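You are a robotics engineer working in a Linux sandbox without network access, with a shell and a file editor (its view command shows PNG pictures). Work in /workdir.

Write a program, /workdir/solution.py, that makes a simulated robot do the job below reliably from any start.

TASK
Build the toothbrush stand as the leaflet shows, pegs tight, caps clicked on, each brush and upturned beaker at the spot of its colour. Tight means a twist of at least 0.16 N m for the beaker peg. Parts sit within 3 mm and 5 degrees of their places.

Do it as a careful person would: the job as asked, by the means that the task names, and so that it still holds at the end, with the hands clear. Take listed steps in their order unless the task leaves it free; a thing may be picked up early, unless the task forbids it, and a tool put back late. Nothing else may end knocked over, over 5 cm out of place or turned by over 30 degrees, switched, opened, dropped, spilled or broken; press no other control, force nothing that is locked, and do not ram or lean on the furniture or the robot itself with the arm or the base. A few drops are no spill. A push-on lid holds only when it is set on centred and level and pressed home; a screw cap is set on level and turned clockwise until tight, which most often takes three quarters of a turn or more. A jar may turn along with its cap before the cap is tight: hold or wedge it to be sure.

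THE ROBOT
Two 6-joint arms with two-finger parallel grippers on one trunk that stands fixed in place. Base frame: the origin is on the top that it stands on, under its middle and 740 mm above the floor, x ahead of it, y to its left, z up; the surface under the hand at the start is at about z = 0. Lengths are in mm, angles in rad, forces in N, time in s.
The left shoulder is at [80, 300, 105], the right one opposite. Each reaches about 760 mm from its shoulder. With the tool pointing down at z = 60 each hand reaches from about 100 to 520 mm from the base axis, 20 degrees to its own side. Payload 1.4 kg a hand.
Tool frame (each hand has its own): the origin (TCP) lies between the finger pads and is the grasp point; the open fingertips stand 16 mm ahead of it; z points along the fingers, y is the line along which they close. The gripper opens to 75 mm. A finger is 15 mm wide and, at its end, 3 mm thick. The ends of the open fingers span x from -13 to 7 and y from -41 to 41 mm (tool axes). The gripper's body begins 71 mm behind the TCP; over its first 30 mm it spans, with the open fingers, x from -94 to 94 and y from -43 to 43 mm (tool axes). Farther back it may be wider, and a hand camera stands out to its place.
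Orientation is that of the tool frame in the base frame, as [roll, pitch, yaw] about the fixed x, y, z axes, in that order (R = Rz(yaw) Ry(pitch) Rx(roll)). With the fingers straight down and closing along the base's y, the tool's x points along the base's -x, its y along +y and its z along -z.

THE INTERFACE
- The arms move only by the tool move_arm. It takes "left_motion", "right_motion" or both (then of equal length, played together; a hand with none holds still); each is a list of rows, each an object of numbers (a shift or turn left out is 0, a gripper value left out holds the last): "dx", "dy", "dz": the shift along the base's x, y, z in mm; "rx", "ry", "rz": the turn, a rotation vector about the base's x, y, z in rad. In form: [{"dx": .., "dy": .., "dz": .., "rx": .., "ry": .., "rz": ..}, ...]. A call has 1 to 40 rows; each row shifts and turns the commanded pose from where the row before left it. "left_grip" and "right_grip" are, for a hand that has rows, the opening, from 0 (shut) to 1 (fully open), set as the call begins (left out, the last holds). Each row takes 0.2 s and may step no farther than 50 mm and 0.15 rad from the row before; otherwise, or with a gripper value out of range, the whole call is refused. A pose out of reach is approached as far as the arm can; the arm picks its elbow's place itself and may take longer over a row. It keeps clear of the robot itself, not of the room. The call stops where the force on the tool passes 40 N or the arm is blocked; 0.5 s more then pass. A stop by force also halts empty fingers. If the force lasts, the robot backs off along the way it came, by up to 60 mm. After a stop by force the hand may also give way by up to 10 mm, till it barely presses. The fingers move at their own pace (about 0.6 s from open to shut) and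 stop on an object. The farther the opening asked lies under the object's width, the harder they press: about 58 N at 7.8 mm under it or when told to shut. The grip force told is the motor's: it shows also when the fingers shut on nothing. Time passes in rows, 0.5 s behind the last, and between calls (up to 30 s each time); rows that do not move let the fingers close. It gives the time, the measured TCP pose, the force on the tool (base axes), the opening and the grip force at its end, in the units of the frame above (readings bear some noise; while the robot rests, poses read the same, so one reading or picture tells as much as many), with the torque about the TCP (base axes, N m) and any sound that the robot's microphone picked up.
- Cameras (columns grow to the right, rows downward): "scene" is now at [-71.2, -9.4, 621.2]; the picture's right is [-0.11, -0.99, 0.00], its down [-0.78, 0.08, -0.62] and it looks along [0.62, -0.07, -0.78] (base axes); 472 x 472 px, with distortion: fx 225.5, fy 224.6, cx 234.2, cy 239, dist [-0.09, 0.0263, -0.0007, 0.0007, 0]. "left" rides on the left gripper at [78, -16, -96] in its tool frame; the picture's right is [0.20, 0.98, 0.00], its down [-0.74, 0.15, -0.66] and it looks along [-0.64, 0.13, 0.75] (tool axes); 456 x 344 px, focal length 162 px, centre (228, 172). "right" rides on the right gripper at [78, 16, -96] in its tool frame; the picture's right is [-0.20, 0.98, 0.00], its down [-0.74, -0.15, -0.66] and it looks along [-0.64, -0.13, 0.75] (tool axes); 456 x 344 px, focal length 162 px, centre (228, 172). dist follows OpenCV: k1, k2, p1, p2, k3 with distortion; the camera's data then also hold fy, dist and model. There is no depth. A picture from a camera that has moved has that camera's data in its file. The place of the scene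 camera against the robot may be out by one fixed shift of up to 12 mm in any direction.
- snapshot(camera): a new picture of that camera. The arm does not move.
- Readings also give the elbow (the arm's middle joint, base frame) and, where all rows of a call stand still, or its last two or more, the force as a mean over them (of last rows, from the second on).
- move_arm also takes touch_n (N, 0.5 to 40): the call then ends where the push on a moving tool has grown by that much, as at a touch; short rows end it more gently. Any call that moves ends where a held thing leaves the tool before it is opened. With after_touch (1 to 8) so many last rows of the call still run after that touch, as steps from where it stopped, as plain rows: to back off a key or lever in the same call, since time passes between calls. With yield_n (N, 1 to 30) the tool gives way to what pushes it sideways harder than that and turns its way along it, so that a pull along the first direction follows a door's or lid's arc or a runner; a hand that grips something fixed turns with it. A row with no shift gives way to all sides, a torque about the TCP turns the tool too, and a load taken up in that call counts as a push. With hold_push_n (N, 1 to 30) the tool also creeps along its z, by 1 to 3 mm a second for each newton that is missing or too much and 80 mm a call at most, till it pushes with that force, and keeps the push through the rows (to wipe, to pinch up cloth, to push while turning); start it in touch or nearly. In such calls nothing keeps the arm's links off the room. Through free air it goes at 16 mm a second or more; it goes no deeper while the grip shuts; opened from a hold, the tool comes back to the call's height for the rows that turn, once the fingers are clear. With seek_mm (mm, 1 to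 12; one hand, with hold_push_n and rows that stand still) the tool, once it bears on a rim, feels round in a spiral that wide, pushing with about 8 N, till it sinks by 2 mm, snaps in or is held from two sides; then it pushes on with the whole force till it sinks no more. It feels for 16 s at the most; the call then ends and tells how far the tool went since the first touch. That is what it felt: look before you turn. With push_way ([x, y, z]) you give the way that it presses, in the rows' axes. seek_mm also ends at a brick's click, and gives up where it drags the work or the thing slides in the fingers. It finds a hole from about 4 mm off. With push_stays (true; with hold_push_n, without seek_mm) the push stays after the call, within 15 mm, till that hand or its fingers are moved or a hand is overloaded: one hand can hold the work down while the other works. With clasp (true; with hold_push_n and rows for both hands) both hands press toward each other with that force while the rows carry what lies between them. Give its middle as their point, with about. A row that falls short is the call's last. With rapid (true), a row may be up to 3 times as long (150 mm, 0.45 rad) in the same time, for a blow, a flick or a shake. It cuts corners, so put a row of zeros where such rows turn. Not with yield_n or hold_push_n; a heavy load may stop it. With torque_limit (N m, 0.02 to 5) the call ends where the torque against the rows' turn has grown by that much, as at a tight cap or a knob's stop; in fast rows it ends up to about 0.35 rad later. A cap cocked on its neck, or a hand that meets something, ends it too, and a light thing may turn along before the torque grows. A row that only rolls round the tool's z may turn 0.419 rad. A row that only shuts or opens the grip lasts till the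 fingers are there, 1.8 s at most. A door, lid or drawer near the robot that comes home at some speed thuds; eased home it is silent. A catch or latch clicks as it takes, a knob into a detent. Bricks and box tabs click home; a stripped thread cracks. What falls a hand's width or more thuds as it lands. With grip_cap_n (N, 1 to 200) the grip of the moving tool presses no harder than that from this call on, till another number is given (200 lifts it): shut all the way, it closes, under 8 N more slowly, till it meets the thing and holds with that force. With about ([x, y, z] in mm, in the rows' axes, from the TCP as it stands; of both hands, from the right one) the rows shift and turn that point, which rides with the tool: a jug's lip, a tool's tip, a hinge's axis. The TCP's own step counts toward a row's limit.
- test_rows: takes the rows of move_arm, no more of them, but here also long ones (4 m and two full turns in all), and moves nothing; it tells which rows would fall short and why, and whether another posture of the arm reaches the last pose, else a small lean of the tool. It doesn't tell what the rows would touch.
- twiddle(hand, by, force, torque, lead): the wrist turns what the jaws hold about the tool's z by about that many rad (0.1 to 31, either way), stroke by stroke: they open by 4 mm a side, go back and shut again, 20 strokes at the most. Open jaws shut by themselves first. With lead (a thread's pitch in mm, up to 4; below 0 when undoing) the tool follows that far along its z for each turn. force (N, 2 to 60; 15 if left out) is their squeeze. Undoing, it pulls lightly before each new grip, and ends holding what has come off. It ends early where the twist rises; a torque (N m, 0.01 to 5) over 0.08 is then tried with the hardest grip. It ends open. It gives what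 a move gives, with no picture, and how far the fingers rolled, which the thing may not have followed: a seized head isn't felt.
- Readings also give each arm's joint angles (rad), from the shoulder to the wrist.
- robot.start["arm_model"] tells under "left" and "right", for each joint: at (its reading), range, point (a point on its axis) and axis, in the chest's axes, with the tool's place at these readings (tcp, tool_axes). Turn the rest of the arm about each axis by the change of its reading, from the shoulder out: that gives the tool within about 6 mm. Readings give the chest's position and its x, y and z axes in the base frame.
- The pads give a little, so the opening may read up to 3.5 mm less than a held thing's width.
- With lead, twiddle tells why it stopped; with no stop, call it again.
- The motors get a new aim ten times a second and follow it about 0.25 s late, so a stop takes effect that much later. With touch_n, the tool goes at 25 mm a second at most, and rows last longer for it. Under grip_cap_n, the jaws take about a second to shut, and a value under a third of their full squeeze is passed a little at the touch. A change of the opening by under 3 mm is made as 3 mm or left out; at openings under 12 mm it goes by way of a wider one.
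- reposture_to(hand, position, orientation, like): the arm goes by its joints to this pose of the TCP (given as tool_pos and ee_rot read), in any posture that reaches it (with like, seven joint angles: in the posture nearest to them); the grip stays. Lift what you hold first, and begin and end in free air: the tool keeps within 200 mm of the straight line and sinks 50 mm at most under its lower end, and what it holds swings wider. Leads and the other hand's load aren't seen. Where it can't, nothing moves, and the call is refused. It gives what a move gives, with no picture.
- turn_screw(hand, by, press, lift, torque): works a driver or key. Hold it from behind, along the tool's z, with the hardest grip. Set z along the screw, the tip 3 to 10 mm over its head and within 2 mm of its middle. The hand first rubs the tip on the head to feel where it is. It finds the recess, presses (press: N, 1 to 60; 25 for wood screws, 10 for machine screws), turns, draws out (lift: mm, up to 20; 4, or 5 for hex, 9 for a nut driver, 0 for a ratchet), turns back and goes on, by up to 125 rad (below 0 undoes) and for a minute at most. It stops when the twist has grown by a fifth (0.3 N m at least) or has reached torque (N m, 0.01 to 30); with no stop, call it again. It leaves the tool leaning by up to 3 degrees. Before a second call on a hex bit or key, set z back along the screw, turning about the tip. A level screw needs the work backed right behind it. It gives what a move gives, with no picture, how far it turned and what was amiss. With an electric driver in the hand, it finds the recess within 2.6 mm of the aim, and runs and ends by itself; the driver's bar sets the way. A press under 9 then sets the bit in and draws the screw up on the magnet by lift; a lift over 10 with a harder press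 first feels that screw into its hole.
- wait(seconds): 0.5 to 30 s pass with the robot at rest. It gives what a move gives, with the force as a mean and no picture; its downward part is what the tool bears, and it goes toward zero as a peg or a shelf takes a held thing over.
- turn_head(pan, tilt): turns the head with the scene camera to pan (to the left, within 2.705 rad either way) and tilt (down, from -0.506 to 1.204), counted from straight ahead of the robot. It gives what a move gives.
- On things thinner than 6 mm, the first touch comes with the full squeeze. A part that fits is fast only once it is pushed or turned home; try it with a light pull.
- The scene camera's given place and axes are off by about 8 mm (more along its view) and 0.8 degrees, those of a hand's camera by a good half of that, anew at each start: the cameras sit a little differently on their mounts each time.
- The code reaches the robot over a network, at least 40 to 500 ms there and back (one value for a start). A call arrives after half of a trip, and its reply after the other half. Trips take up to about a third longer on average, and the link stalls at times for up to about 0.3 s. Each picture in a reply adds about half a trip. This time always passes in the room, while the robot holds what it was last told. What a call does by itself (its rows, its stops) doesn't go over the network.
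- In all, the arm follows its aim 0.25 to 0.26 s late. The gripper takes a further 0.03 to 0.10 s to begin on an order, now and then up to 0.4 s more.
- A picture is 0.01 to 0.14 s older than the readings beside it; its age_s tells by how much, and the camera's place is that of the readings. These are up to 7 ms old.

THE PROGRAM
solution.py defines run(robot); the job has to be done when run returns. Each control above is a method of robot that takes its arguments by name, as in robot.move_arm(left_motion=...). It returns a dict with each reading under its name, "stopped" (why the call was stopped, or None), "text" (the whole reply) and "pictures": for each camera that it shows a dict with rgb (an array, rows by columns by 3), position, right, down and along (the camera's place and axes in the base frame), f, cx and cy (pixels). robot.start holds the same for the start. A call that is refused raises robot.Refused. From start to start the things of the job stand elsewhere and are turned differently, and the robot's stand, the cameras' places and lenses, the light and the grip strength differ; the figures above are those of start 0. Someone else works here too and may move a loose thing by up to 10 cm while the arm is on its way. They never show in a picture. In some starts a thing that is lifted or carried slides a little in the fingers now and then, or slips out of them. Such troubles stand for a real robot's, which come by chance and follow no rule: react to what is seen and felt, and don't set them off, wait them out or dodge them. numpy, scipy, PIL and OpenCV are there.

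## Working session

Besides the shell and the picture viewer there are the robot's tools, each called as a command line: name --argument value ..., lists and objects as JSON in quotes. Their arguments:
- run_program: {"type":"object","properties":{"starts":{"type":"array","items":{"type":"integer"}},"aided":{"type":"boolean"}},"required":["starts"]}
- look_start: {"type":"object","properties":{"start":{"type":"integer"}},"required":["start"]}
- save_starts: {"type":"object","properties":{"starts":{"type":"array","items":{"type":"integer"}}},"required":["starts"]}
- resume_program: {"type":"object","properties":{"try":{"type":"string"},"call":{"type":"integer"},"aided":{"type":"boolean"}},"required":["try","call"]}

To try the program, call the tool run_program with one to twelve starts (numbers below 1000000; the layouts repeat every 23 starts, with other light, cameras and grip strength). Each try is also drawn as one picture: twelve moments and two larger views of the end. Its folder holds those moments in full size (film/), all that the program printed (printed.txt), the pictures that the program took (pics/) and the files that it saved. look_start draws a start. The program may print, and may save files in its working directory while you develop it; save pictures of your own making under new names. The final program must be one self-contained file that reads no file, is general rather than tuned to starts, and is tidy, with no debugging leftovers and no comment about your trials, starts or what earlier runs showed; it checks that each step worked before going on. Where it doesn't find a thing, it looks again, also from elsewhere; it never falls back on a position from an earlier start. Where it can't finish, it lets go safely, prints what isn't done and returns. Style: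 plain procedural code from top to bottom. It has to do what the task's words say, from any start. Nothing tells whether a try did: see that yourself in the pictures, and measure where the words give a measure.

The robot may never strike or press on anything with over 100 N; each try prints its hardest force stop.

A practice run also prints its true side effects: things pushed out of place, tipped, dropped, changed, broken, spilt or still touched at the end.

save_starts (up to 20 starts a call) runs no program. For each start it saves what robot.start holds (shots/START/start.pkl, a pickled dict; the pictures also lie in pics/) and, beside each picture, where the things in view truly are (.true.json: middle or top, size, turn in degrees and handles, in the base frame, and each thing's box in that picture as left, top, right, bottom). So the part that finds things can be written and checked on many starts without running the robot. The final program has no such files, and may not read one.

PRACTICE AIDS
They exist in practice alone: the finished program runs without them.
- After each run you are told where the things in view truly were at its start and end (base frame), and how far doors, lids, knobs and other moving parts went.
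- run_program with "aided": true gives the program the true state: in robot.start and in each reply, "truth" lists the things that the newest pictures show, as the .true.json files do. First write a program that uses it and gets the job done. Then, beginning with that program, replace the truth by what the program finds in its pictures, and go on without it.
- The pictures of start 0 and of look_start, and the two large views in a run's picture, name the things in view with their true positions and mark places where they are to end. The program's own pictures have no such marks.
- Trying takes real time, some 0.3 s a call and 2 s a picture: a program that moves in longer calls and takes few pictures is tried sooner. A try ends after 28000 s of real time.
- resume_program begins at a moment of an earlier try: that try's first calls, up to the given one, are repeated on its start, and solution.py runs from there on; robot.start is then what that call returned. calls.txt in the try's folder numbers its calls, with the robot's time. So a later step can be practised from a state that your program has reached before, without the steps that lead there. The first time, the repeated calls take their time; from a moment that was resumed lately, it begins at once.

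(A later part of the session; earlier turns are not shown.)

```bash
cd /workdir; cat src/a_geometry.py src/b_parts.py src/e_vision.py
```

```text
"""Builds the toothbrush stand with two arms.

Every thing is a few convex solids whose outlines are fitted to the pictures. One Kalman
filter holds the places of the things together with the errors of arms and cameras.
Lengths are in mm, angles in rad, and a pose is a 4 x 4 matrix.
"""
from types import SimpleNamespace as Bag

import cv2
import numpy as np
from numpy.linalg import inv, norm
from scipy.ndimage import binary_fill_holes, label
from scipy.optimize import linear_sum_assignment
from scipy.sparse.csgraph import dijkstra
from scipy.spatial.distance import cdist
from scipy.spatial.transform import Rotation

PI = np.pi
X, Y, Z = 0, 1, 2
RANDOM = np.random.default_rng(0)
cv2.setNumThreads(1)


# ---------------------------------------------------------------- geometry

def pose_of(rotation, position):
    pose = np.zeros(np.broadcast_shapes(np.shape(rotation)[:-2], np.shape(position)[:-1]) + (4, 4))
    pose[..., :3, :3], pose[..., :3, 3], pose[..., 3, 3] = rotation, position, 1
    return pose


def shift(x=0.0, y=0.0, z=0.0):
    return pose_of(np.eye(3), np.stack(np.broadcast_arrays(x, y, z), -1))


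def turn(axis, angle):
    i, j = (axis + 1) % 3, (axis + 2) % 3
    pose = np.zeros(np.shape(angle) + (4, 4))
    pose[..., i, i] = pose[..., j, j] = np.cos(angle)
    pose[..., j, i] = np.sin(angle)
    pose[..., i, j] = -pose[..., j, i]
    pose[..., axis, axis] = pose[..., 3, 3] = 1
    return pose


def twist(step):
    """The pose for a shift followed by a rotation vector."""
    step = np.asarray(step, float)
    return pose_of(Rotation.from_rotvec(step[..., 3:]).as_matrix(), step[..., :3])


def untwist(pose):
    return np.concatenate([pose[..., :3, 3], Rotation.from_matrix(pose[..., :3, :3]).as_rotvec()], -1)


def adjoint(pose):
    """Takes a small twist from the pose's own axes to those of its parent."""
    (x, y, z), rotation = pose[:3, 3], pose[:3, :3]
    out = np.zeros((6, 6))
    out[:3, :3] = out[3:, 3:] = rotation
    out[:3, 3:] = np.array([[0, -z, y], [z, 0, -x], [-y, x, 0]]) @ rotation
    return out


def carry(pose, points):
    return np.asarray(points) @ np.swapaxes(pose[..., :3, :3], -1, -2) + (
        pose[..., None, :3, 3] if pose.ndim > 2 else pose[:3, 3])


def unit(vectors):
    return vectors / (norm(vectors, axis=-1, keepdims=True) + 1e-12)


def loft(low, high, role="body"):
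    """The convex solid between two polygons.

    A "body" has its thing's paint, and so has a "smooth" one, which shows no creases. A "mark" is a hole or a
    spot on a face. A "blind" solid is only in the way.
    """
    low, high = np.array(low, float), np.array(high, float)
    n = len(low)
    i, j = np.arange(n), (np.arange(n) + 1) % n
    corners = np.r_[low, high]
    centre = corners.mean(0)
    middles = np.r_[(low + low[j] + high + high[j]) / 4, [low.mean(0), high.mean(0)]]
    ends = [np.cross(end[1] - end[0], end[2] - end[1]) for end in (low, high)]
    normals = unit(np.r_[np.cross(low[j] - low + high[j] - high, high - low + high[j] - low[j]), ends])
    normals *= np.sign(((middles - centre) * normals).sum(1))[:, None]
    edges = np.r_[np.c_[i, j, i, 0 * i + n], np.c_[i + n, j + n, i, 0 * i + n + 1], np.c_[j, j + n, i, j]]
    return Bag(corners=corners, centre=centre, radius=norm(corners - centre, axis=1).max(), middles=middles,
               normals=normals, offsets=(normals * middles).sum(1), edges=edges, role=role, faint=False,
               sharp=(normals[edges[:, 2]] * normals[edges[:, 3]]).sum(1) < 0.7)


def box(x, y, low, high, length, width, role="body"):
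    ring = np.array([(-1, -1), (1, -1), (1, 1), (-1, 1)]) * [length / 2, width / 2] + [x, y]
    return loft(np.c_[ring, [low] * 4], np.c_[ring, [high] * 4], role)


def cone(x, y, low, high, lower_width, upper_width, role="body"):
    angles = np.arange(24) * PI / 12
    ring = np.c_[np.cos(angles), np.sin(angles)] * 0.503
    return loft(np.c_[ring * lower_width + [x, y], [low] * 24], np.c_[ring * upper_width + [x, y], [high] * 24], role)


def faint(solid):
    """A solid whose edges often do not show, so that it tells nothing when they are missing."""
    solid.faint = True
    return solid


def disc(x, y, z, width):
    return cone(x, y, z - 0.02, z + 0.02, width, width, "mark")


def patch(x, y, z, length, width):
    return box(x, y, z - 0.02, z + 0.02, length, width, "mark")


# ---------------------------------------------------------------- the parts

# Ranges of red-over-blue, greenness and lightness, as logarithms taken against the table.
PAINTS = {
    "table": [(-0.06, 0.05), (-0.02, 0.02), (-0.8, 0.6)],
    "cream": [(0.37, 0.55), (0.0, 0.06), (-0.8, 0.9)],
    "white": [(0.24, 0.35), (-0.01, 0.03), (-0.3, 0.9)],
    "paper": [(0.33, 0.45), (-0.01, 0.03), (-0.3, 0.9)],
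    "dark": [(-0.1, 0.45), (-0.1, 0.1), (-4.0, -0.62)],
    "wood": [(0.68, 1.05), (0.02, 0.15), (-1.5, 0.5)],
    "green": [(0.05, 0.3), (0.27, 0.5), (-1.2, 0.5)],
    "orange": [(1.08, 2.0), (0.0, 0.18), (-1.2, 0.7)],
    "yellow": [(1.0, 2.5), (0.27, 0.85), (-1.2, 0.7)],
    "pink": [(0.35, 0.7), (-0.45, -0.22), (-0.6, 0.7)],
    "red": [(0.95, 2.0), (-0.7, -0.28), (-1.4, 0.3)],
}
MODEL_ERROR = np.array([0.15, 0.15, 0.15, 0.0015, 0.0015, 0.0015])
TIGHT, THREAD, SPARE, PATIENCE = 0.16, 8 * PI, 7.0, 30
FOOT_TOP, SOCKET_X, STUD_X, BRUSH_X, BRUSH_Z = 20.5, 86.0, 145.3, (-54, -18, 18, 54), 17.7

SPOTS = np.array([(x, -31.8, FOOT_TOP) for x in BRUSH_X] + [(x, -36.3, FOOT_TOP) for x in (-STUD_X, STUD_X)])
SPOT_PAINTS = ["red", "yellow", "pink", "dark", "green", "orange"]

FOOT = [box(0, 0, 0.5, FOOT_TOP, 359.7, 89.6), patch(0, 0, FOOT_TOP, 141.4, 33.25)] \
    + [disc(x, -31.8, FOOT_TOP, 13.6) for x in BRUSH_X] \
    + [solid for side in (-1, 1) for solid in (
        patch(side * SOCKET_X, 0, FOOT_TOP, 12.7, 12.7), disc(side * STUD_X, -36.3, FOOT_TOP, 12.8),
        cone(side * STUD_X, 0, FOOT_TOP, 31, 6, 6, "blind"))]
LEAFLET = [loft(*[[(x, -96, 0), (x, 57, 265), (x, -93, 0)] for x in (-210, 210)], "smooth"),
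           loft(*[[(x, -90, 0), (x, 50, 250), (x, 96, 0)] for x in (-150, 150)], "blind")]
HOLDER = [box(0, 0, 0.5, 20, 109.7, 39.9)]
RACK = [box(0, 0, 0.5, 50, 168.2, 39.7)]
DISH = [box(0, 0, 0.5, 18.2, 140, 32)] + [disc(x, 0, 18.2, 15.3) for x in BRUSH_X]
POST = [box(0, 0, 0, 13, 12, 12), cone(0, 0, 13, 93.3, 18.7, 18.7), cone(0, 0, 93.3, 114.3, 8.85, 8.85)]
BRIDGE = [box(0, 0, 0.5, 12, 203.7, 33.65)] + [disc(x, 0, 12, 16.55) for x in BRUSH_X] \
    + [disc(x, 0, 12, 9.3) for x in (-SOCKET_X, SOCKET_X)]
CAP = [cone(0, 0, 0.5, 16.5, 20.6, 20.9)]
PEG = [cone(0, 0, 0, 12.2, 27.85, 27.85), cone(0, 0, 12.2, 82.5, 11.6, 11.6), cone(0, 0, 82.5, 94.9, 34.8, 34.8)]
BEAKER = [cone(0, 0, 0, 82.7, 55.65, 47.1, "smooth"), cone(0, 0, 82.7, 86.4, 47.1, 43.4, "smooth")]
BRUSH = [cone(0, 0, 3.4, 97, 11.4, 11.4, "smooth"), cone(0, 0, 0.8, 3.4, 8.6, 11.4, "smooth"),
         faint(cone(0, 0, 97, 119.9, 11.4, 11.4, "smooth")), cone(0, 0, 119.9, 156.1, 11.4, 3.5, "smooth"),
         faint(box(0, 0.65, 156.1, 185, 10.5, 2.6, "smooth")), box(0, -6.5, 157, 183, 10, 11, "blind"),
         faint(box(-0.22, -5.95, 97.4, 118.6, 5.55, 0.7, "mark"))]


def lying(lower_radius, upper_radius, span, start=0.0):
    """A round thing on its side, resting on two rims that are span apart; the lower one is at height start on it."""
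    return shift(z=lower_radius * np.cos(np.arctan2(upper_radius - lower_radius, span))) \
        @ turn(Y, PI / 2 - np.arctan2(upper_radius - lower_radius, span)) @ shift(z=-start)


def upside_down(height):
    return shift(z=height) @ turn(X, PI)


def surface_points(solids, spacing):
    """Points along all edges of the solids, thinned out to about the given spacing."""
    points = []
    for solid in solids:
        for start, end in solid.corners[solid.edges[:, :2]] if solid.role != "mark" else []:
            points += list(np.linspace(start, end, 2 + int(norm(end - start) / spacing)))
    kept = [points[0]]
    for point in points:
        if norm(kept - point, axis=1).min() > 0.6 * spacing:
            kept.append(point)
    return np.array(kept)


def kind(solids, symmetry, rests=(), spacing=9.0, coarse=1, holds=(), turns=24, squeeze=200, vague=0.0):
    """A kind of thing. It looks the same in symmetry many turns about its z, and starts in the first of its rests.

    Each hold is (x, z, width, reach, cost): a point of the thing that comes between the pads, reach mm ahead of the TCP.
    One picture leaves the distance of a thin thing vague by a share of it.
    """
    return Bag(solids=solids, symmetry=symmetry, rests=list(rests) or [shift()], coarse=coarse, holds=holds, turns=turns,
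               squeeze=squeeze, vague=vague, grasps=None,
               points=surface_points(solids[:1] if coarse > 1 else solids, spacing))


KINDS = {
    "foot": kind(FOOT, 1, spacing=25),
    "leaflet": kind(LEAFLET, 1, spacing=40, coarse=15),
    "rack": kind(RACK, 2),
    "holder": kind(HOLDER, 2),
    "dish": kind(DISH, 2, holds=[(x, 13, 32, 10, abs(x) / 100) for x in (0, -30, 30, -58, 58)], turns=2),
    "post": kind(POST, 4, [lying(9.4, 9.4, 80) @ turn(Z, roll) for roll in np.arange(6) * PI / 12],
                 holds=[(0, 75, 19, 4, 0), (0, 75, 19, 8, 1.5)]),
    "bridge": kind(BRIDGE, 2, holds=[(x, 8, 34, 10, abs(x) / 100) for x in (0, -36, 36, -68, 68)], turns=2),
    "cap": kind(CAP, 24, holds=[(0, 10, 21, 9, 0)]),
    "peg": kind(PEG, 24, [lying(14, 18, 82.5), shift(), upside_down(94.9)],
                holds=[(0, 88.7, 35.5, 4, 0), (0, 88.7, 35.5, -3, 0), (0, 45, 12, 8, 0)]),
    "beaker": kind(BEAKER, 24, [shift(), lying(27.8, 23.5, 82.7), upside_down(86.4)], holds=[(0, 66, 49, 4, 0)],
                   squeeze=14, vague=0.004),
    "brush": kind(BRUSH, 1, [lying(5.7, 5.7, 100) @ turn(Z, roll) for roll in (0, PI)],
                  holds=[(0, 113, 11.5, 6, 0), (0, 113, 11.5, 9, 1.5)], vague=0.03),
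}
INVENTORY = [("foot", "cream"), ("leaflet", "paper"), ("rack", "wood"), ("bridge", "wood"), ("holder", "wood"),
             ("post", "wood"), ("post", "wood"), ("brush", "red"), ("brush", "yellow"), ("brush", "pink"),
             ("brush", "dark"), ("dish", "white"), ("beaker", "green"), ("beaker", "orange"), ("peg", "white"),
             ("peg", "white"), ("cap", "dark"), ("cap", "dark")]
FIXTURES = {"post": ("holder", (-28, 28), 7.0), "brush": ("rack", (-60, -20, 20, 60), 4.8)}


def joint(rims=(), ends=((0, 0, 0),), tilts=(-0.3, 0.6), care=0.5, play=(0.3, 0.003, 0.03), spiral=0.5, pivot=None):
    """How a thing goes into its place.

    Its ends pass rims at these heights over the place, with the hand tilted to it by no more than tilts. Let go,
    it rests with some play: sideways, in tilt and in yaw. A deep joint is a loose one that is entered far from the hand;
    the thing stands best in it with its pivot on the joint's axis.
    """
    return Bag(rims=rims, lift=max([24] + [rim + 14 for rim in rims]), ends=np.array(ends, float), tilts=tilts, care=care,
               play=play, spiral=spiral, deep=pivot is not None, pivot=pivot)


JOINTS = {
    "table": joint(tilts=(-PI, PI), care=0, play=(1, 0.01, 0.02)),
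    "holder": joint([13], tilts=(-PI, PI), care=0),
    "rack": joint([46], tilts=(-0.3, 1.35), care=0, play=(1, 0.02, 0.1), spiral=0.8, pivot=(0, 1, 0)),
    "dish": joint([6], [(-70, 0, 0), (70, 0, 0)], play=(0.5, 0.003, 0.005)),
    "post": joint([13], tilts=(-0.55, 1.35)),
    "bridge": joint([21], [(-SOCKET_X, 0, 0), (SOCKET_X, 0, 0)], play=(0.5, 0.003, 0.004), spiral=0.8),
    "cap": joint([9], play=(0.5, 0.01, 0), spiral=0.9),
    "peg": joint([10.5], tilts=(0, 0)),
    "beaker": joint([84], tilts=(-0.6, 1.35), play=(1, 0, 0), spiral=1.5, pivot=(0, 0, 85)),
    "brush": joint([94.8, 15], tilts=(-0.3, 1.35), care=1.5, play=(1, 0.015, 0.12), spiral=1.2, pivot=(0, 1.2, 10)),
}


# ---------------------------------------------------------------- pictures

def view_of(camera, picture):
    """A picture with its lens, its colours against those of the table, and the robot as it then stood."""
    arm = next((arm for arm in world.arms if arm.side == camera), None)
    rgb = np.asarray(picture["rgb"], np.float32)
    view = Bag(arm=arm, given=given_pose(picture), rgb=rgb, light=(rgb / 255) ** 2.2, maps={},
               focal=np.array([picture["f"], picture.get("fy", picture["f"])]),
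               middle=np.array([picture["cx"], picture["cy"]]) - 0.5, lens=np.array(picture.get("dist", [0.0] * 5)))
    if arm:
        note_joints(arm, solve(arm.shoulder, view.given @ inv(arm.given_mount)))
    view.joints = {arm.side: arm.joints for arm in world.arms}
    view.hands = {arm.side: Bag(name="hand", paint="dark", solids=hand_solids(arm.gap), gap=arm.gap, holder=arm,
                                pose=np.eye(4), slot=None, coarse=3, vague=0, loose=False, confirmed=True) for arm in world.arms}
    logs = np.log(rgb + 4)
    colours = np.dstack([logs[..., 0] - logs[..., 2], logs[..., 1] - (logs[..., 0] + logs[..., 2]) / 2, logs.mean(2)])
    lit = colours[:150 if arm else None:2, ::2].reshape(-1, 3)
    lit = lit[lit[:, 2] > np.median(lit[:, 2]) - 0.6]
    bluest = lit[:, 0] < np.percentile(lit[:, 0], 8) + 0.08
    table, before = np.median(lit[bluest], 0), world.table_colours.get(camera)
    if before is not None and table[0] > before[0] + 0.06:
        table = before
    world.table_colours[camera] = table
    view.colours = colours - table
    return view


def given_pose(picture):
    axes = Rotation.from_matrix(np.c_[picture["right"], picture["down"], picture["along"]])
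    return pose_of(axes.as_matrix(), np.array(picture["position"], float))


def likeness(view, paint):
    """How much each pixel looks like a paint, from 0 to 1."""
    if paint not in view.maps:
        low, high = np.array(PAINTS[paint], np.float32).T
        outside = np.maximum(np.maximum(low - view.colours, view.colours - high), 0) / np.float32([0.05, 0.04, 0.13])
        view.maps[paint] = np.exp(-0.5 * (outside ** 2).sum(2))
    return view.maps[paint]


def distort(view, flat):
    k1, k2, p1, p2, k3 = view.lens
    if not k1:
        return flat
    square = np.minimum((flat ** 2).sum(-1, keepdims=True), 4)
    return (flat * (1 + square * (k1 + square * (k2 + square * k3)))
            + 2 * flat[..., :1] * flat[..., 1:] * [p1, p2] + (square + 2 * flat ** 2) * [p2, p1])


def pixels_of(view, points):
    return distort(view, points[..., :2] / np.maximum(points[..., 2:], 1)) * view.focal + view.middle


def rays_of(view, pixels):
    flat = wanted = (pixels - view.middle) / view.focal
    for _ in range(6):
        flat = flat + wanted - distort(view, flat)
    return np.concatenate([flat, np.ones_like(flat[..., :1])], -1)


def lookup(image, pixels):
    return cv2.remap(image, pixels.astype(np.float32), None, cv2.INTER_LINEAR, borderMode=cv2.BORDER_REPLICATE)


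def stage(view):
    """All known solids and the balls of the arms, in the camera's frame."""
    to_eye = inv(eye_of(view)[0])
    things = [thing for thing in world.things + world.fixed if thing.pose is not None]
    things += [view.hands[view.arm.side]] if view.arm else []
    tools = {arm.side: true_frames(arm, view.joints[arm.side])[6] for arm in world.arms}
    poses = [to_eye @ (tools[thing.holder.side] @ thing.pose if thing.holder else thing.pose) for thing in things]
    balls = [robot_balls(arm, view.joints[arm.side],
                         np.zeros((0, 4)) if arm is view.arm else hand_balls(arm, view.hands[arm.side].gap))
             for arm in world.arms]
    return Bag(things=list(zip(things, poses)), centres=carry(to_eye, np.concatenate([b[0] for b in balls])),
               radii=np.concatenate([b[1] for b in balls]))


def first_hits(things, rays):
    """For rays from the camera: the depth of the first solid they meet, and the number of its thing."""
    depths, owners, ways = np.full(len(rays), np.inf), np.full(len(rays), -1), unit(rays)
    for number, (thing, pose) in enumerate(things):
        for solid in thing.solids:
            if solid.role == "mark":
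                continue
            centre = carry(pose, solid.centre)
            along = ways @ centre
            near = np.flatnonzero((centre @ centre - along ** 2 < solid.radius ** 2) & (along > -solid.radius))
            if len(near):
                normals = solid.normals @ pose[:3, :3].T
                rates = rays[near] @ normals.T + 1e-12
                reach = (solid.offsets + normals @ pose[:3, 3]) / rates
                entry, leave = np.where(rates < 0, reach, -np.inf).max(1), np.where(rates > 0, reach, np.inf).min(1)
                hit = (entry < leave) & (entry > 0) & (entry < depths[near])
                depths[near[hit]], owners[near[hit]] = entry[hit], number
    return depths, owners


def behind_arms(scenery, points):
    ways = unit(points)
    along = ways @ scenery.centres.T
    crossed = (scenery.centres ** 2).sum(1) - along ** 2 < (scenery.radii + 3) ** 2
    return (crossed & (along > 0) & (along < norm(points, axis=1)[:, None])).any(1)


def solid_edges(view, solid, pose):
    """Points on the outline and the creases of a solid: each with a neighbour along the edge and one on the face."""
    eye = -pose[:3, 3] @ pose[:3, :3]
    front = solid.normals @ eye > solid.offsets
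    one, other = front[solid.edges[:, 2]], front[solid.edges[:, 3]]
    chosen = (one != other) | (one & other & solid.sharp & (solid.role == "body"))
    edges, crease = solid.edges[chosen], (one & other)[chosen]
    if not len(edges):
        return np.zeros((0, 10))
    starts, ends = solid.corners[edges[:, 0]], solid.corners[edges[:, 1]]
    lengths = norm(unit(starts - eye) - unit(ends - eye), axis=1) * view.focal[0] + 1e-9
    count = int(np.clip(lengths.sum() / 2.5, 16, 200))
    stations = (np.arange(count) + 0.5) * lengths.sum() / count
    k = np.searchsorted(np.cumsum(lengths), stations)
    share = ((np.cumsum(lengths)[k] - stations) / lengths[k])[:, None]
    points = starts[k] * share + ends[k] * (1 - share)
    faces = np.where(front[edges[k, 3]], edges[k, 3], edges[k, 2])
    return np.c_[points, points + 0.01 * unit(ends - starts)[k], points + 0.01 * unit(solid.middles[faces] - points),
                 crease[k]]


def visible_edges(view, scenery, thing, pose):
    """The edges of a thing that the camera can see, with normals that point away from its paint."""
    solids = [solid for solid in thing.solids if solid.role != "blind"]
    found = [solid_edges(view, solid, pose) for solid in solids]
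    mark, faint = np.repeat([(solid.role == "mark", solid.faint) for solid in solids], [len(rows) for rows in found], 0).T
    found = np.concatenate(found)
    crease, seen = found[:, 9] > 0, carry(pose, found[:, :9].reshape(-1, 3, 3))
    pixels, along, inward = np.moveaxis(pixels_of(view, seen), 1, 0)
    normals = unit((along - pixels)[:, ::-1] * [1, -1])
    normals *= (np.sign(((pixels - inward) * normals).sum(1)) * np.where(mark, -1, 1))[:, None]
    seen, size = seen[:, 0], np.array(view.rgb.shape[1::-1])
    k = np.flatnonzero((seen[:, 2] > 15) & (pixels > 3).all(1) & (pixels < size - 4).all(1))
    things = [(thing, pose)] + [entry for entry in scenery.things if entry[0] is not thing]
    beside = [rays_of(view, pixels[k] + side * normals[k]) for side in (2, -2)]
    depths, owners = (hits.reshape(3, -1) for hits in first_hits(things, np.concatenate([seen[k] / seen[k, 2:]] + beside)))
    alike = np.array([other.paint == thing.paint for other, _ in things] + [False])[owners[1]]
    hidden = (depths[0] < seen[k, 2] - 1) | ((depths[1:] < seen[k, 2] - 3) & (owners[1:] > 0)).any(0)
    k = k[~hidden & ~(alike & ~crease[k] & ~mark[k]) & ~behind_arms(scenery, seen[k])]
    return Bag(points=found[k, :3], pixels=pixels[k], normals=normals[k], crease=crease[k], telling=~(crease | faint)[k],
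               share=len(k) / max(len(found), 1))


def edge_slopes(view, edges, pose):
    """How far each edge moves along its normal, in pixels, with each component of a twist of the thing."""
    seen = carry(pose, edges.points)
    across = edges.normals * view.focal / seen[:, 2:]
    pull = np.c_[across, -(across * seen[:, :2]).sum(1) / seen[:, 2]] @ pose[:3, :3]
    return np.c_[pull, np.cross(edges.points, pull)]


def match_edges(view, paint, edges, reach):
    """How far along each normal the picture has an edge with the paint behind it, and whether it has one."""
    steps = np.arange(-reach - 3, reach + 3.1, 0.5)
    line = edges.pixels[:, None] + steps[:, None] * edges.normals[:, None]
    sideways = (edges.normals[:, ::-1] * [0.7, -0.7])[:, None]
    light = sum(lookup(view.light, line + k * sideways) for k in (-1, 0, 1)) / 3
    painted = lookup(likeness(view, paint), line)
    change = norm(np.gradient(light, axis=1), axis=2)
    contrast = norm(np.gradient(light ** 0.45, axis=1), axis=2)
    inner = slice(6, -6)
    peaks = (contrast[:, inner] >= contrast[:, 5:-7]) & (contrast[:, inner] >= contrast[:, 7:-5])
    before, after = np.max([painted[:, k:k - 12] for k in (0, 2, 4)], 0), painted[:, 10:-2]
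    scores = peaks * np.minimum(contrast[:, inner], 0.05) * before * np.where(edges.crease[:, None], 1, 1 - 0.7 * after)
    best = (scores * np.exp(-0.5 * (steps[inner] / reach) ** 2)).argmax(1)
    rows = np.arange(len(best))
    window = change[rows[:, None], best[:, None] + np.arange(3, 10)]
    window = np.maximum(window - 0.3 * window.max(1, keepdims=True), 1e-9)
    return steps[best + 6] + window @ np.arange(-1.5, 1.6, 0.5) / window.sum(1), scores[rows, best] > 0.005


def rough_fit(view, scenery, thing, pose, root):
    """Draws poses from what is known and keeps closing in on those that best enclose the thing's paint."""
    mean, spread = np.zeros(6), 1.3 * np.eye(6)
    for _ in range(7):
        edges = visible_edges(view, scenery, thing, pose @ twist(root @ mean))
        k = np.flatnonzero(~edges.crease)
        if len(k) < 8:
            break
        reach = np.sqrt(((edge_slopes(view, edges, pose) @ root @ spread) ** 2).sum(1).mean())
        if reach < 1:
            break
        k, blur = k[::1 + len(k) // 90], np.clip(reach / 2, 1, 5)
        painted = cv2.GaussianBlur(likeness(view, thing.paint), (0, 0), blur)
        draws = mean + RANDOM.normal(size=(300, 6)) @ spread.T
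        pixels = pixels_of(view, carry(pose @ twist(draws @ root.T), edges.points[k]))
        step = (blur + 0.5) * edges.normals[k]
        scores = (lookup(painted, pixels - step) - lookup(painted, pixels + step)).mean(1) - 0.002 * (draws ** 2).sum(1)
        best = draws[np.argsort(-scores)[:30]]
        mean, spread = best.mean(0), np.linalg.cholesky(np.cov(best.T) + 0.1 * spread @ spread.T)
    return mean


def vagueness(thing, pose):
    """The covariance of what one picture cannot tell.

    That is how far off a thing is, above all if seen end on, how it leans toward the camera, and how it is turned.
    """
    middle = thing.solids[0].centre
    ray = middle + pose[:3, 3] @ pose[:3, :3]
    across = np.cross(unit(ray), [0, 0, 1])
    root = np.c_[np.r_[ray / np.clip(2 * norm(across), 0.2, 1), 0, 0, 0], np.r_[np.cross(middle, across), across]]
    root = with_spin(root, 0.7 + 4 * abs(across[Y])) * thing.vague
    return root @ root.T


def fit(view, scenery, thing, pose, root):
    """Fits a thing's edges to the picture, from a pose before the camera and the root of its covariance."""
    guess = rough_fit(view, scenery, thing, pose, root)
    for reach in (4, 3, 2, 1.5):
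        fitted = pose @ twist(root @ guess)
        edges = visible_edges(view, scenery, thing, fitted)
        if edges.telling.sum() < 8:
            return None
        offsets, found = match_edges(view, thing.paint, edges, reach)
        slopes = edge_slopes(view, edges, fitted)
        noise, rates, start = max(reach / 5, 0.35) * np.where(edges.crease, 1.5, 1), slopes @ root, guess
        misses = offsets
        for scale in (4, 2, 1, 1):
            trust = found / noise ** 2 / (1 + (misses / noise / scale) ** 2)
            guess = np.linalg.solve(rates.T * trust @ rates + np.eye(6), rates.T * trust @ (offsets + rates @ start))
            misses = offsets - rates @ (guess - start)
    good = found & (np.abs(misses) < 0.8)
    information = slopes.T * trust @ slopes + 1e-6 * np.eye(6) / MODEL_ERROR ** 2
    alone = np.linalg.solve(information, slopes.T * trust @ offsets)
    model_error = np.diag((thing.coarse + 2 * (not view.arm)) * MODEL_ERROR) ** 2 + vagueness(thing, fitted)
    weight = np.linalg.cholesky(inv(inv(information) + model_error)).T
    return Bag(pose=fitted, weight=weight, rest=alone, quality=good[edges.telling].mean(), count=good[~edges.crease].sum(),
               share=edges.share, surprise=norm(guess), best=pose @ twist(root @ guess), edges=edges, offsets=offsets, found=found)
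```

```bash
cd /workdir; cat src/c_arm.py src/d_filter.py src/f_find.py
```

```text
# ---------------------------------------------------------------- the arms

UPPER_ARM, FOREARM, CRANK, WRIST = 264.1, 252.3, 0.2407, 72.9
LINKS = [shift(), shift(x=20), shift(z=UPPER_ARM), shift(-FOREARM * np.sin(CRANK), 0, FOREARM * np.cos(CRANK)),
         shift(z=WRIST), shift()]
AXES = [Z, Y, Y, Y, X, Z]
FLANGE_TO_TCP = shift(44, 0, 167.7)
LOWEST = np.array([-2.93, -1.45, 0.35, -1.47, -1.35, -1.98])
HIGHEST = np.array([2.93, 1.95, 2.9, 1.475, 1.35, 1.98])
LEEWAY, OUTWARD_SWING = 0.03, 2.5
FRICTION = np.array([0.008, 0.017, 0.013, 0.010, 0.011, 0.012])
STIFFNESS = np.array([80, 80, 80, 10, 10, 10]) * 1000.0
BACKLASH = np.array([0.0026, 0.0008, 0.0004, 0.001, 0.002, 0.0028])
WANDER = np.array([0.001, 0.001, 0.0012, 0.002, 0.002, 0.002])
FULL_GAP = 75.0

# Balls (x, y, z, radius) that cover the robot: per link in its frame, the hand in the tool's, a finger from its pad.
LINK_BALLS = [(1, 0, 0, z, 41) for z in (40, 85, 130, 175)] + [(1, 0, 0, 215, 50)] \
    + [(2, x, y, z, 46) for x, z in ((0, 0), (-55, 25)) for y in (-22, 22)] \
    + [(2, -60, 0, z, 39) for z in (75, 115, 155, 195)] \
    + [(3, 0, 0, 0, 44), (3, -35, 0, 30, 38), (3, -52, 0, 73, 40)]
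HAND_BALLS = [(-44, 0, z, 35) for z in (-168, -140, -115)] + [(x, y, -88, 25) for x in (-68, -20) for y in (-18, 18)] \
    + [(x, y, -76, 14) for x in (-82, -44, -4) for y in (-32, 32)]
CAMERA_BALLS = [(86, 17, -104, 21), (58, 12, -110, 13), (32, 8, -113, 13), (6, 4, -116, 13)]
FINGER_BALLS = [(2, 1.5, 13, 3), (3, 2, 7, 4), (-4, 2, 7, 4), (2, 2.5, -1, 5), (-10, 2.5, -1, 5)] \
    + [(x, y, -12, 6.5) for x, y in ((1, 1.5), (-10, 0), (-21, -2))] + [(x, y, -26, 9) for x, y in ((-1, 3), (-18, -1), (-33, -4))] \
    + [(x, y, -42, 12) for x, y in ((-3, 7), (-28, -1), (-50, -6))] \
    + [(x, y, -59, 14) for x, y in ((-3, 13), (-30, 6), (-58, 0), (-85, -6))]
# Cuts through a finger: z, its camera side, its back edge, its thickness.
FINGER_CUTS = [(12.1, 6.2, -4.8, 2.65), (0, 6.9, -16, 4.5), (-15, 7.4, -25.9, 6.7), (-35, 8.5, -39.4, 13.7), (-58, 9, -90, 30)]


def chain(base, joints):
    """The frames of the six links and of the tool."""
    frames, pose = [], base
    for k in range(6):
        pose = pose @ LINKS[k] @ turn(AXES[k], joints[..., k])
        frames.append(pose)
    return frames + [pose @ FLANGE_TO_TCP]


def solve(base, tool):
    """The joint angles for tool poses, NaN where they are out of reach."""
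    flange = inv(base) @ tool @ inv(FLANGE_TO_TCP)
    x, y, z = np.moveaxis(flange[..., :3, 3], -1, 0)
    swing = np.arctan2(y, x)
    hand = turn(Z, -swing) @ flange
    pitch = (np.arctan2(hand[..., 0, 2], hand[..., 2, 2]) + 1) % (2 * PI) - 1
    out, up = np.hypot(x, y) - 20 - WRIST * np.sin(pitch), z - WRIST * np.cos(pitch)
    cosine = (out ** 2 + up ** 2 - UPPER_ARM ** 2 - FOREARM ** 2) / (2 * UPPER_ARM * FOREARM)
    bend = np.arccos(np.where(np.abs(cosine) <= 1, cosine, np.nan))
    shoulder = np.arctan2(out, up) - np.arctan2(FOREARM * np.sin(bend), UPPER_ARM + FOREARM * cosine)
    return np.stack([swing, shoulder, bend + CRANK, pitch - shoulder - bend - CRANK,
                     -np.arcsin(np.clip(hand[..., 1, 2], -1, 1)), np.arctan2(hand[..., 1, 0], hand[..., 1, 1])], -1)


def weights(joints):
    """The torque of gravity on each joint, in N m."""
    pitch = joints[..., 1:4].sum(-1)
    wrist = (0.79 + 0.47 * np.cos(joints[..., 4])) * np.sin(pitch)
    elbow = wrist + 4.8 * np.sin(joints[..., 1] + joints[..., 2] - CRANK)
    side = 0.47 * np.sin(joints[..., 4]) * np.cos(pitch)
    return np.stack([0 * side, elbow + 7.8 * np.sin(joints[..., 1]), elbow, wrist, side, 0 * side], -1)


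def joint_errors(arm, joints):
    offset, sag, wander = arm.errors.reshape(3, 6)
    return offset + sag * weights(joints) + wander


def true_frames(arm, joints):
    return chain(arm.base.pose, joints + joint_errors(arm, joints))


def tool_now(arm):
    return true_frames(arm, arm.joints)[6]


def joints_for(arm, tool, leeway=LEEWAY, lean=0.2):
    """What the joints read when the tool truly has these poses; NaN beyond their limits.

    Where the wrist cannot bend down far enough, the tool leans outward, by up to lean.
    """
    def readings(tool):
        joints = solve(arm.base.pose, tool)
        return joints - joint_errors(arm, joints - arm.errors[:6])

    joints, leant, rate = readings(tool), 0, 1.5
    outward = turn(Z, np.nan_to_num(joints[..., 0]))
    for _ in range(3):
        bend = np.nan_to_num(joints[..., 3])
        step = np.clip(leant + (bend - HIGHEST[3] - leeway + 0.005) / rate, 0, lean) - leant
        if not step.any():
            break
        leant = leant + step
        joints = readings(pose_of((outward @ turn(Y, -leant) @ inv(outward) @ tool)[..., :3, :3], tool[..., :3, 3]))
        rate = np.clip((bend - np.nan_to_num(joints[..., 3])) / (step + 1e-9), 0.4, 5)
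    within = (joints > LOWEST - leeway) & (joints < HIGHEST + leeway) & (arm.sign * joints[..., :1] > -OUTWARD_SWING)
    return np.where(within.all(-1, keepdims=True), joints, np.nan)


def hand_balls(arm, gap):
    finger = np.array(FINGER_BALLS) + [0, gap / 2, 0, 0]
    return np.r_[HAND_BALLS, np.array(CAMERA_BALLS) * [1, arm.sign, 1, 1], finger, finger * [1, -1, 1, 1]]


def robot_balls(arm, joints, on_tool):
    """Centres and radii of the balls on the links, followed by those on the tool."""
    frames, links = true_frames(arm, joints), np.array(LINK_BALLS, float)
    centres = [carry(frames[k], links[links[:, 0] == k, 1:4]) for k in (1, 2, 3)] + [carry(frames[6], on_tool[:, :3])]
    return np.concatenate(centres, -2), np.r_[links[:, 4], on_tool[:, 3]]


def hand_solids(gap):
    solids = [box(-42, 0, -101, -58, 104, 130, "blind"), cone(-44, 0, -170, -101, 62, 62, "blind")]
    for side in (-1, 1):
        cuts = [[(front, side * gap / 2, z), (front, side * (gap / 2 + thickness), z), (back, side * gap / 2, z)]
                for z, front, back, thickness in FINGER_CUTS]
        solids += [loft(cuts[k], cuts[k + 1], "smooth" if k < 3 else "blind") for k in range(4)]
    return solids


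# ---------------------------------------------------------------- what is known, and how well

world = Bag(robot=None, arms=[], things=[], fixed=[], frames=[], scene=None, covariance=np.zeros((0, 0)),
            table_colours={}, table=np.zeros((0, 2)), unseen=None, interest=None, mirages=[], spots=0)


def named(name):
    return [thing for thing in world.things if thing.name == name]


def add_unknowns(deviations):
    first = len(world.covariance)
    world.covariance = np.pad(world.covariance, (0, len(deviations)))
    slot = slice(first, first + len(deviations))
    world.covariance[slot, slot] = np.diag(np.square(deviations))
    return slot


def add_frame(pose, deviations, **more):
    frame = Bag(pose=pose, slot=add_unknowns(deviations), **more)
    world.frames.append(frame)
    return frame


def believe(frame, pose, root, support=None):
    """Starts a frame afresh at a pose, with the root of its covariance in its own axes, and maybe on a support."""
    frame.pose, frame.support = pose, support
    world.covariance[frame.slot], world.covariance[:, frame.slot] = 0, 0
    if support:
        link = adjoint(inv(pose) @ support.pose)
        world.covariance[frame.slot] = link @ world.covariance[support.slot]
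        world.covariance[:, frame.slot] = world.covariance[:, support.slot] @ link.T
    world.covariance[frame.slot, frame.slot] += root @ root.T


def doubt_of(pose, sideways, upward, tilt, yaw, about=(0, 0, 0)):
    """The root of a covariance that is given in the parent's axes, about a point of the thing."""
    pivot = shift(*carry(pose, about))
    return adjoint(inv(pose) @ pivot) * [sideways, sideways, upward, tilt, tilt, yaw]


def with_spin(root, deviation):
    """Adds doubt about a thing's turn round its own z."""
    return np.c_[root, [0, 0, 0, 0, 0, deviation]]


def riders(support):
    return [thing for thing in world.things if thing.support is support and thing.pose is not None]


def loosen(thing, root):
    """Allows for an unseen shift of a thing, along with all that stands on it."""
    spread = np.zeros((len(world.covariance), root.shape[1]))
    for part in [thing] + riders(thing):
        spread[part.slot] = adjoint(inv(part.pose) @ thing.pose) @ root
    world.covariance += spread @ spread.T


def let_wander(arm, travel):
    """The part of the joints' error that no model explains fades as they travel."""
    slot, kept = slice(arm.slot.start + 12, arm.slot.stop), 0.95 * np.exp(-2 * travel)
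    arm.errors = arm.errors * np.repeat([1, 1, kept], 6)
    world.covariance[slot] *= kept
    world.covariance[:, slot] *= kept
    world.covariance[slot, slot] += np.diag(WANDER ** 2 * (1 - kept ** 2))


def attach(pose, slopes, frame):
    """Goes on from a pose to a frame fixed to it. The slopes tell how each unknown twists the result."""
    pose, slopes = pose @ frame.pose, slopes.copy()
    if frame.slot:
        slopes[:, frame.slot] += adjoint(pose)
    return pose, slopes


def tool_with_slopes(arm, joints):
    _, slopes = attach(np.eye(4), np.zeros((6, len(world.covariance))), arm.base)
    frames = true_frames(arm, joints)
    screws = np.stack([adjoint(frames[k])[:, 3 + AXES[k]] for k in range(6)], 1)
    slopes[:, arm.slot] = np.c_[screws, screws * weights(joints), screws]
    return frames[6], slopes


def eye_of(view):
    if view.arm:
        return attach(*tool_with_slopes(view.arm, view.joints[view.arm.side]), view.arm.mount)
    return attach(view.given, np.zeros((6, len(world.covariance))), world.scene)


def place_of(thing, view):
    if thing.holder:
        return attach(*tool_with_slopes(thing.holder, view.joints[thing.holder.side]), thing)
    return attach(np.eye(4), np.zeros((6, len(world.covariance))), thing)


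def expected(thing, view):
    """The thing's pose before the camera, and how each unknown twists it in its own axes."""
    (eye, eye_slopes), (place, slopes) = eye_of(view), place_of(thing, view)
    return inv(eye) @ place, adjoint(inv(place)) @ (slopes - eye_slopes)


def absorb(measure):
    """An iterated Kalman update. measure() gives the misfit and its slopes, both scaled by the noise."""
    frames = [frame for frame in world.frames if frame.pose is not None]
    poses, errors = np.array([frame.pose for frame in frames]), [arm.errors for arm in world.arms]
    step = np.zeros(len(world.covariance))
    for _ in range(3):
        misfit, slopes = measure()
        cross = world.covariance @ slopes.T
        gain = cross @ inv(slopes @ cross + np.eye(len(misfit)))
        step = gain @ (slopes @ step - misfit)
        for frame, pose in zip(frames, poses @ twist([step[frame.slot] for frame in frames])):
            frame.pose = pose
        for arm, before in zip(world.arms, errors):
            arm.errors = before + step[arm.slot]
    world.covariance -= gain @ cross.T
    world.covariance = (world.covariance + world.covariance.T) / 2


def absorb_sighting(thing, view, sighting):
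    def measure():
        pose, slopes = expected(thing, view)
        return sighting.weight @ (untwist(inv(sighting.pose) @ pose) - sighting.rest), sighting.weight @ slopes
    absorb(measure)


# ---------------------------------------------------------------- finding things and keeping track of them

def root_of(covariance):
    values, vectors = np.linalg.eigh(covariance)
    return vectors * np.sqrt(np.maximum(values, 0))


def convincing(sighting):
    return sighting is not None and sighting.quality > 0.6 and sighting.count >= 10 and sighting.surprise < 6


def merit(sighting):
    return sighting.count / 4 - sighting.surprise ** 2 / 2 if sighting else 0


def weight_of(sighting):
    return sighting.count * sighting.quality ** 3 if sighting else 0


def play_of(thing):
    """The root of the covariance of a slip in the fingers or of a nudge."""
    if thing.holder:
        root = with_spin(adjoint(inv(thing.pose)) * [4, 0.3, 4, 0.02, 0.12, 0.02], 0.2 * (thing.name == "brush"))
        return root * (0.3 if thing.engaged else 1)
    return doubt_of(thing.pose, 4, 0.5 * (not thing.engaged), 0.02, 0.08 * (thing.kind.symmetry < 24 or abs(thing.pose[2, 2]) < 0.9), thing.points.mean(0))


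def track(thing, view, doubtful=0.45):
    """Looks for a thing where it is expected. True if seen, False if it is not there, None if it is out of sight."""
    pose, slopes = expected(thing, view)
    scenery = stage(view)
    edges = visible_edges(view, scenery, thing, pose)
    if edges.telling.sum() < 11:
        return None
    covariance = slopes @ world.covariance @ slopes.T + np.diag(2 * thing.coarse * MODEL_ERROR) ** 2 + vagueness(thing, pose)
    sighting = fit(view, scenery, thing, pose, root_of(covariance))
    play = None
    if thing.loose and view.arm and not (convincing(sighting) and sighting.surprise < 3 and sighting.quality > 0.8):
        root = play_of(thing)
        shifted = fit(view, scenery, thing, pose, root_of(covariance + root @ root.T))
        if convincing(shifted) and merit(shifted) > merit(sighting) + 4:
            sighting, play = shifted, root
    thing.sighting = sighting
    if thing.loose and not (thing.holder or thing.engaged) and not (sighting and sighting.quality > doubtful) \
            and find_again(thing, view, 1.5 * weight_of(sighting)):
        return True
    if not convincing(sighting):
        return False
    if play is not None:
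        print("    shifted", thing.name, untwist(inv(pose) @ sighting.best).round(2))  # dev
        loosen(thing, play)
    absorb_sighting(thing, view, sighting)
    thing.confirmed |= bool(view.arm)
    return True


def unexplained(view, scenery):
    """The pixels that show neither the robot nor a known thing."""
    height, width = view.rgb.shape[:2]
    grid = np.stack(np.meshgrid(np.arange(1, width, 3), np.arange(1, height, 3)), -1)
    rays = rays_of(view, grid.reshape(-1, 2))
    covered = (first_hits(scenery.things, rays)[1] >= 0) | behind_arms(scenery, 2000 * rays)
    covered = cv2.resize(covered.reshape(grid.shape[:2]).astype(np.uint8), None, fx=3, fy=3, interpolation=cv2.INTER_NEAREST)
    return np.pad(cv2.dilate(covered, np.ones((5, 5))) == 0, (0, 2), "edge")[:height, :width]


def on_level(view, pixels, height):
    """Where the rays through pixels come down to a height; far away if they do not."""
    eye = eye_of(view)[0]
    ways = rays_of(view, pixels) @ eye[:3, :3].T
    return eye[:3, 3] + ways * (eye[2, 3] - height) / np.maximum(-ways[..., 2:], 1e-3)


def guesses(thing, view, free, rests):
    """For each patch of a thing's paint and each way it can rest, the poses on the table that fill the patch best."""
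    to_eye, size = inv(eye_of(view)[0]), np.sort(np.ptp(thing.points, axis=0))
    mask = cv2.morphologyEx(((likeness(view, thing.paint) > 0.5) & free).astype(np.uint8), cv2.MORPH_OPEN, np.ones((2, 2)))
    mask = binary_fill_holes(cv2.morphologyEx(mask, cv2.MORPH_CLOSE, np.ones((3, 3))))
    evidence = np.pad(np.float32(np.where(mask, 1, -1 * free))[1:-1, 1:-1], 1)
    _, _, stats, middles = cv2.connectedComponentsWithStats(mask.astype(np.uint8))
    yaws = np.arange(72) * PI / 36
    for area, middle in zip(stats[1:, 4], middles[1:]):
        for rest in rests:
            points = carry(rest, thing.points)
            centre = points.mean(0)
            spot = on_level(view, middle, centre[2])
            if not over_table(spot) or not 0.12 < area * (carry(to_eye, spot)[2] / view.focal[0]) ** 2 / size[1:].prod() < 4:
                continue
            slides = RANDOM.normal(size=(2, 80, 72)) * size[2] * np.linspace(0, 0.2, 80)[:, None]
            poses = shift(spot[0] + slides[0], spot[1] + slides[1]) @ turn(Z, yaws) @ shift(*-centre[:2])
            spokes = (points - centre)[::1 + len(points) // 40]
            inner, outer = (lookup(evidence, pixels_of(view, carry(to_eye @ poses.reshape(-1, 4, 4), centre + scale * spokes)))
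                            .reshape(80, 72, -1) for scale in (0.85, 1.2))
            scores = np.where(inner.mean(2) > 0.1, inner.mean(2) - 0.3 * (outer > 0.5).mean(2), -np.inf)
            period = 2 * PI / (thing.kind.symmetry if abs(rest[2, 2]) > 0.9 else 1)
            for _ in range(3):
                k = np.unravel_index(scores.argmax(), scores.shape)
                if scores[k] > -np.inf:
                    yield poses[k] @ rest
                scores[:, np.abs((yaws - yaws[k[1]] + period / 2) % period - period / 2) < 0.5] = -np.inf


def map_table(view):
    """Adds what a picture shows of the table top to its known outline."""
    mask = cv2.erode((likeness(view, "table") > 0.6).astype(np.uint8), np.ones((3, 3)))
    _, labels, stats, _ = cv2.connectedComponentsWithStats(mask)
    rows, columns = np.nonzero(np.isin(labels, np.flatnonzero(stats[:, 4] > 1500)) & (mask > 0))
    points = on_level(view, np.c_[columns, rows][::7], 0)[:, :2]
    points = np.r_[world.table, points[norm(points, axis=1) < 1200]].astype(np.float32)
    world.table = cv2.convexHull(points)[:, 0]


def over_table(point, margin=-10):
    """Whether a point is on the table and about within reach."""
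    return cv2.pointPolygonTest(world.table, (float(point[0]), float(point[1])), True) > margin \
        and min(norm(point[:2] - arm.shoulder[:2, 3]) for arm in world.arms) < 720


def try_guesses(thing, view, poses, least, fixture=None):
    """Puts a thing at the pose that the picture bears out best, if it bears out any."""
    scenery, to_eye, results = stage(view), inv(eye_of(view)[0]), []
    middle, size = thing.points.mean(0), np.ptp(thing.points, axis=0).max()
    for pose in poses:
        root = doubt_of(pose, 1, 0.5, 0.03, 0.1) if fixture else doubt_of(pose, 3 + size / 20, thing.coarse, 0.015, 0.1, middle)
        eye_slopes = adjoint(inv(pose)) @ eye_of(view)[1]
        if not fixture:
            root = root_of(root @ root.T + eye_slopes @ world.covariance @ eye_slopes.T)
        sighting = fit(view, scenery, thing, to_eye @ pose, root)
        if convincing(sighting) and sighting.share > 0.25 and weight_of(sighting) > least:
            results.append((weight_of(sighting), inv(to_eye) @ sighting.best, pose, sighting))
    if not results:
        return False
    _, pose, guess, thing.sighting = max(results, key=lambda result: result[0])
    if fixture:
        believe(thing, guess, doubt_of(guess, 0.8, 0.3, 0.02, 0.15 if thing.handled and thing.name == "brush" else 0.01), fixture)
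    else:
        level = shift(*carry(pose, middle)[:2]) @ turn(Z, untwist(pose @ inv(guess))[5]) @ shift(*-carry(guess, middle)[:2]) @ guess
        flat, angular = abs(level[2, 2]) < 0.9, thing.kind.symmetry < 24
        believe(thing, level, with_spin(doubt_of(level, 30, 0.2, 0.002, 0.3 * (angular or flat), middle), 0.25 * flat * angular))
    absorb_sighting(thing, view, thing.sighting)
    thing.confirmed = bool(view.arm)
    return True
```

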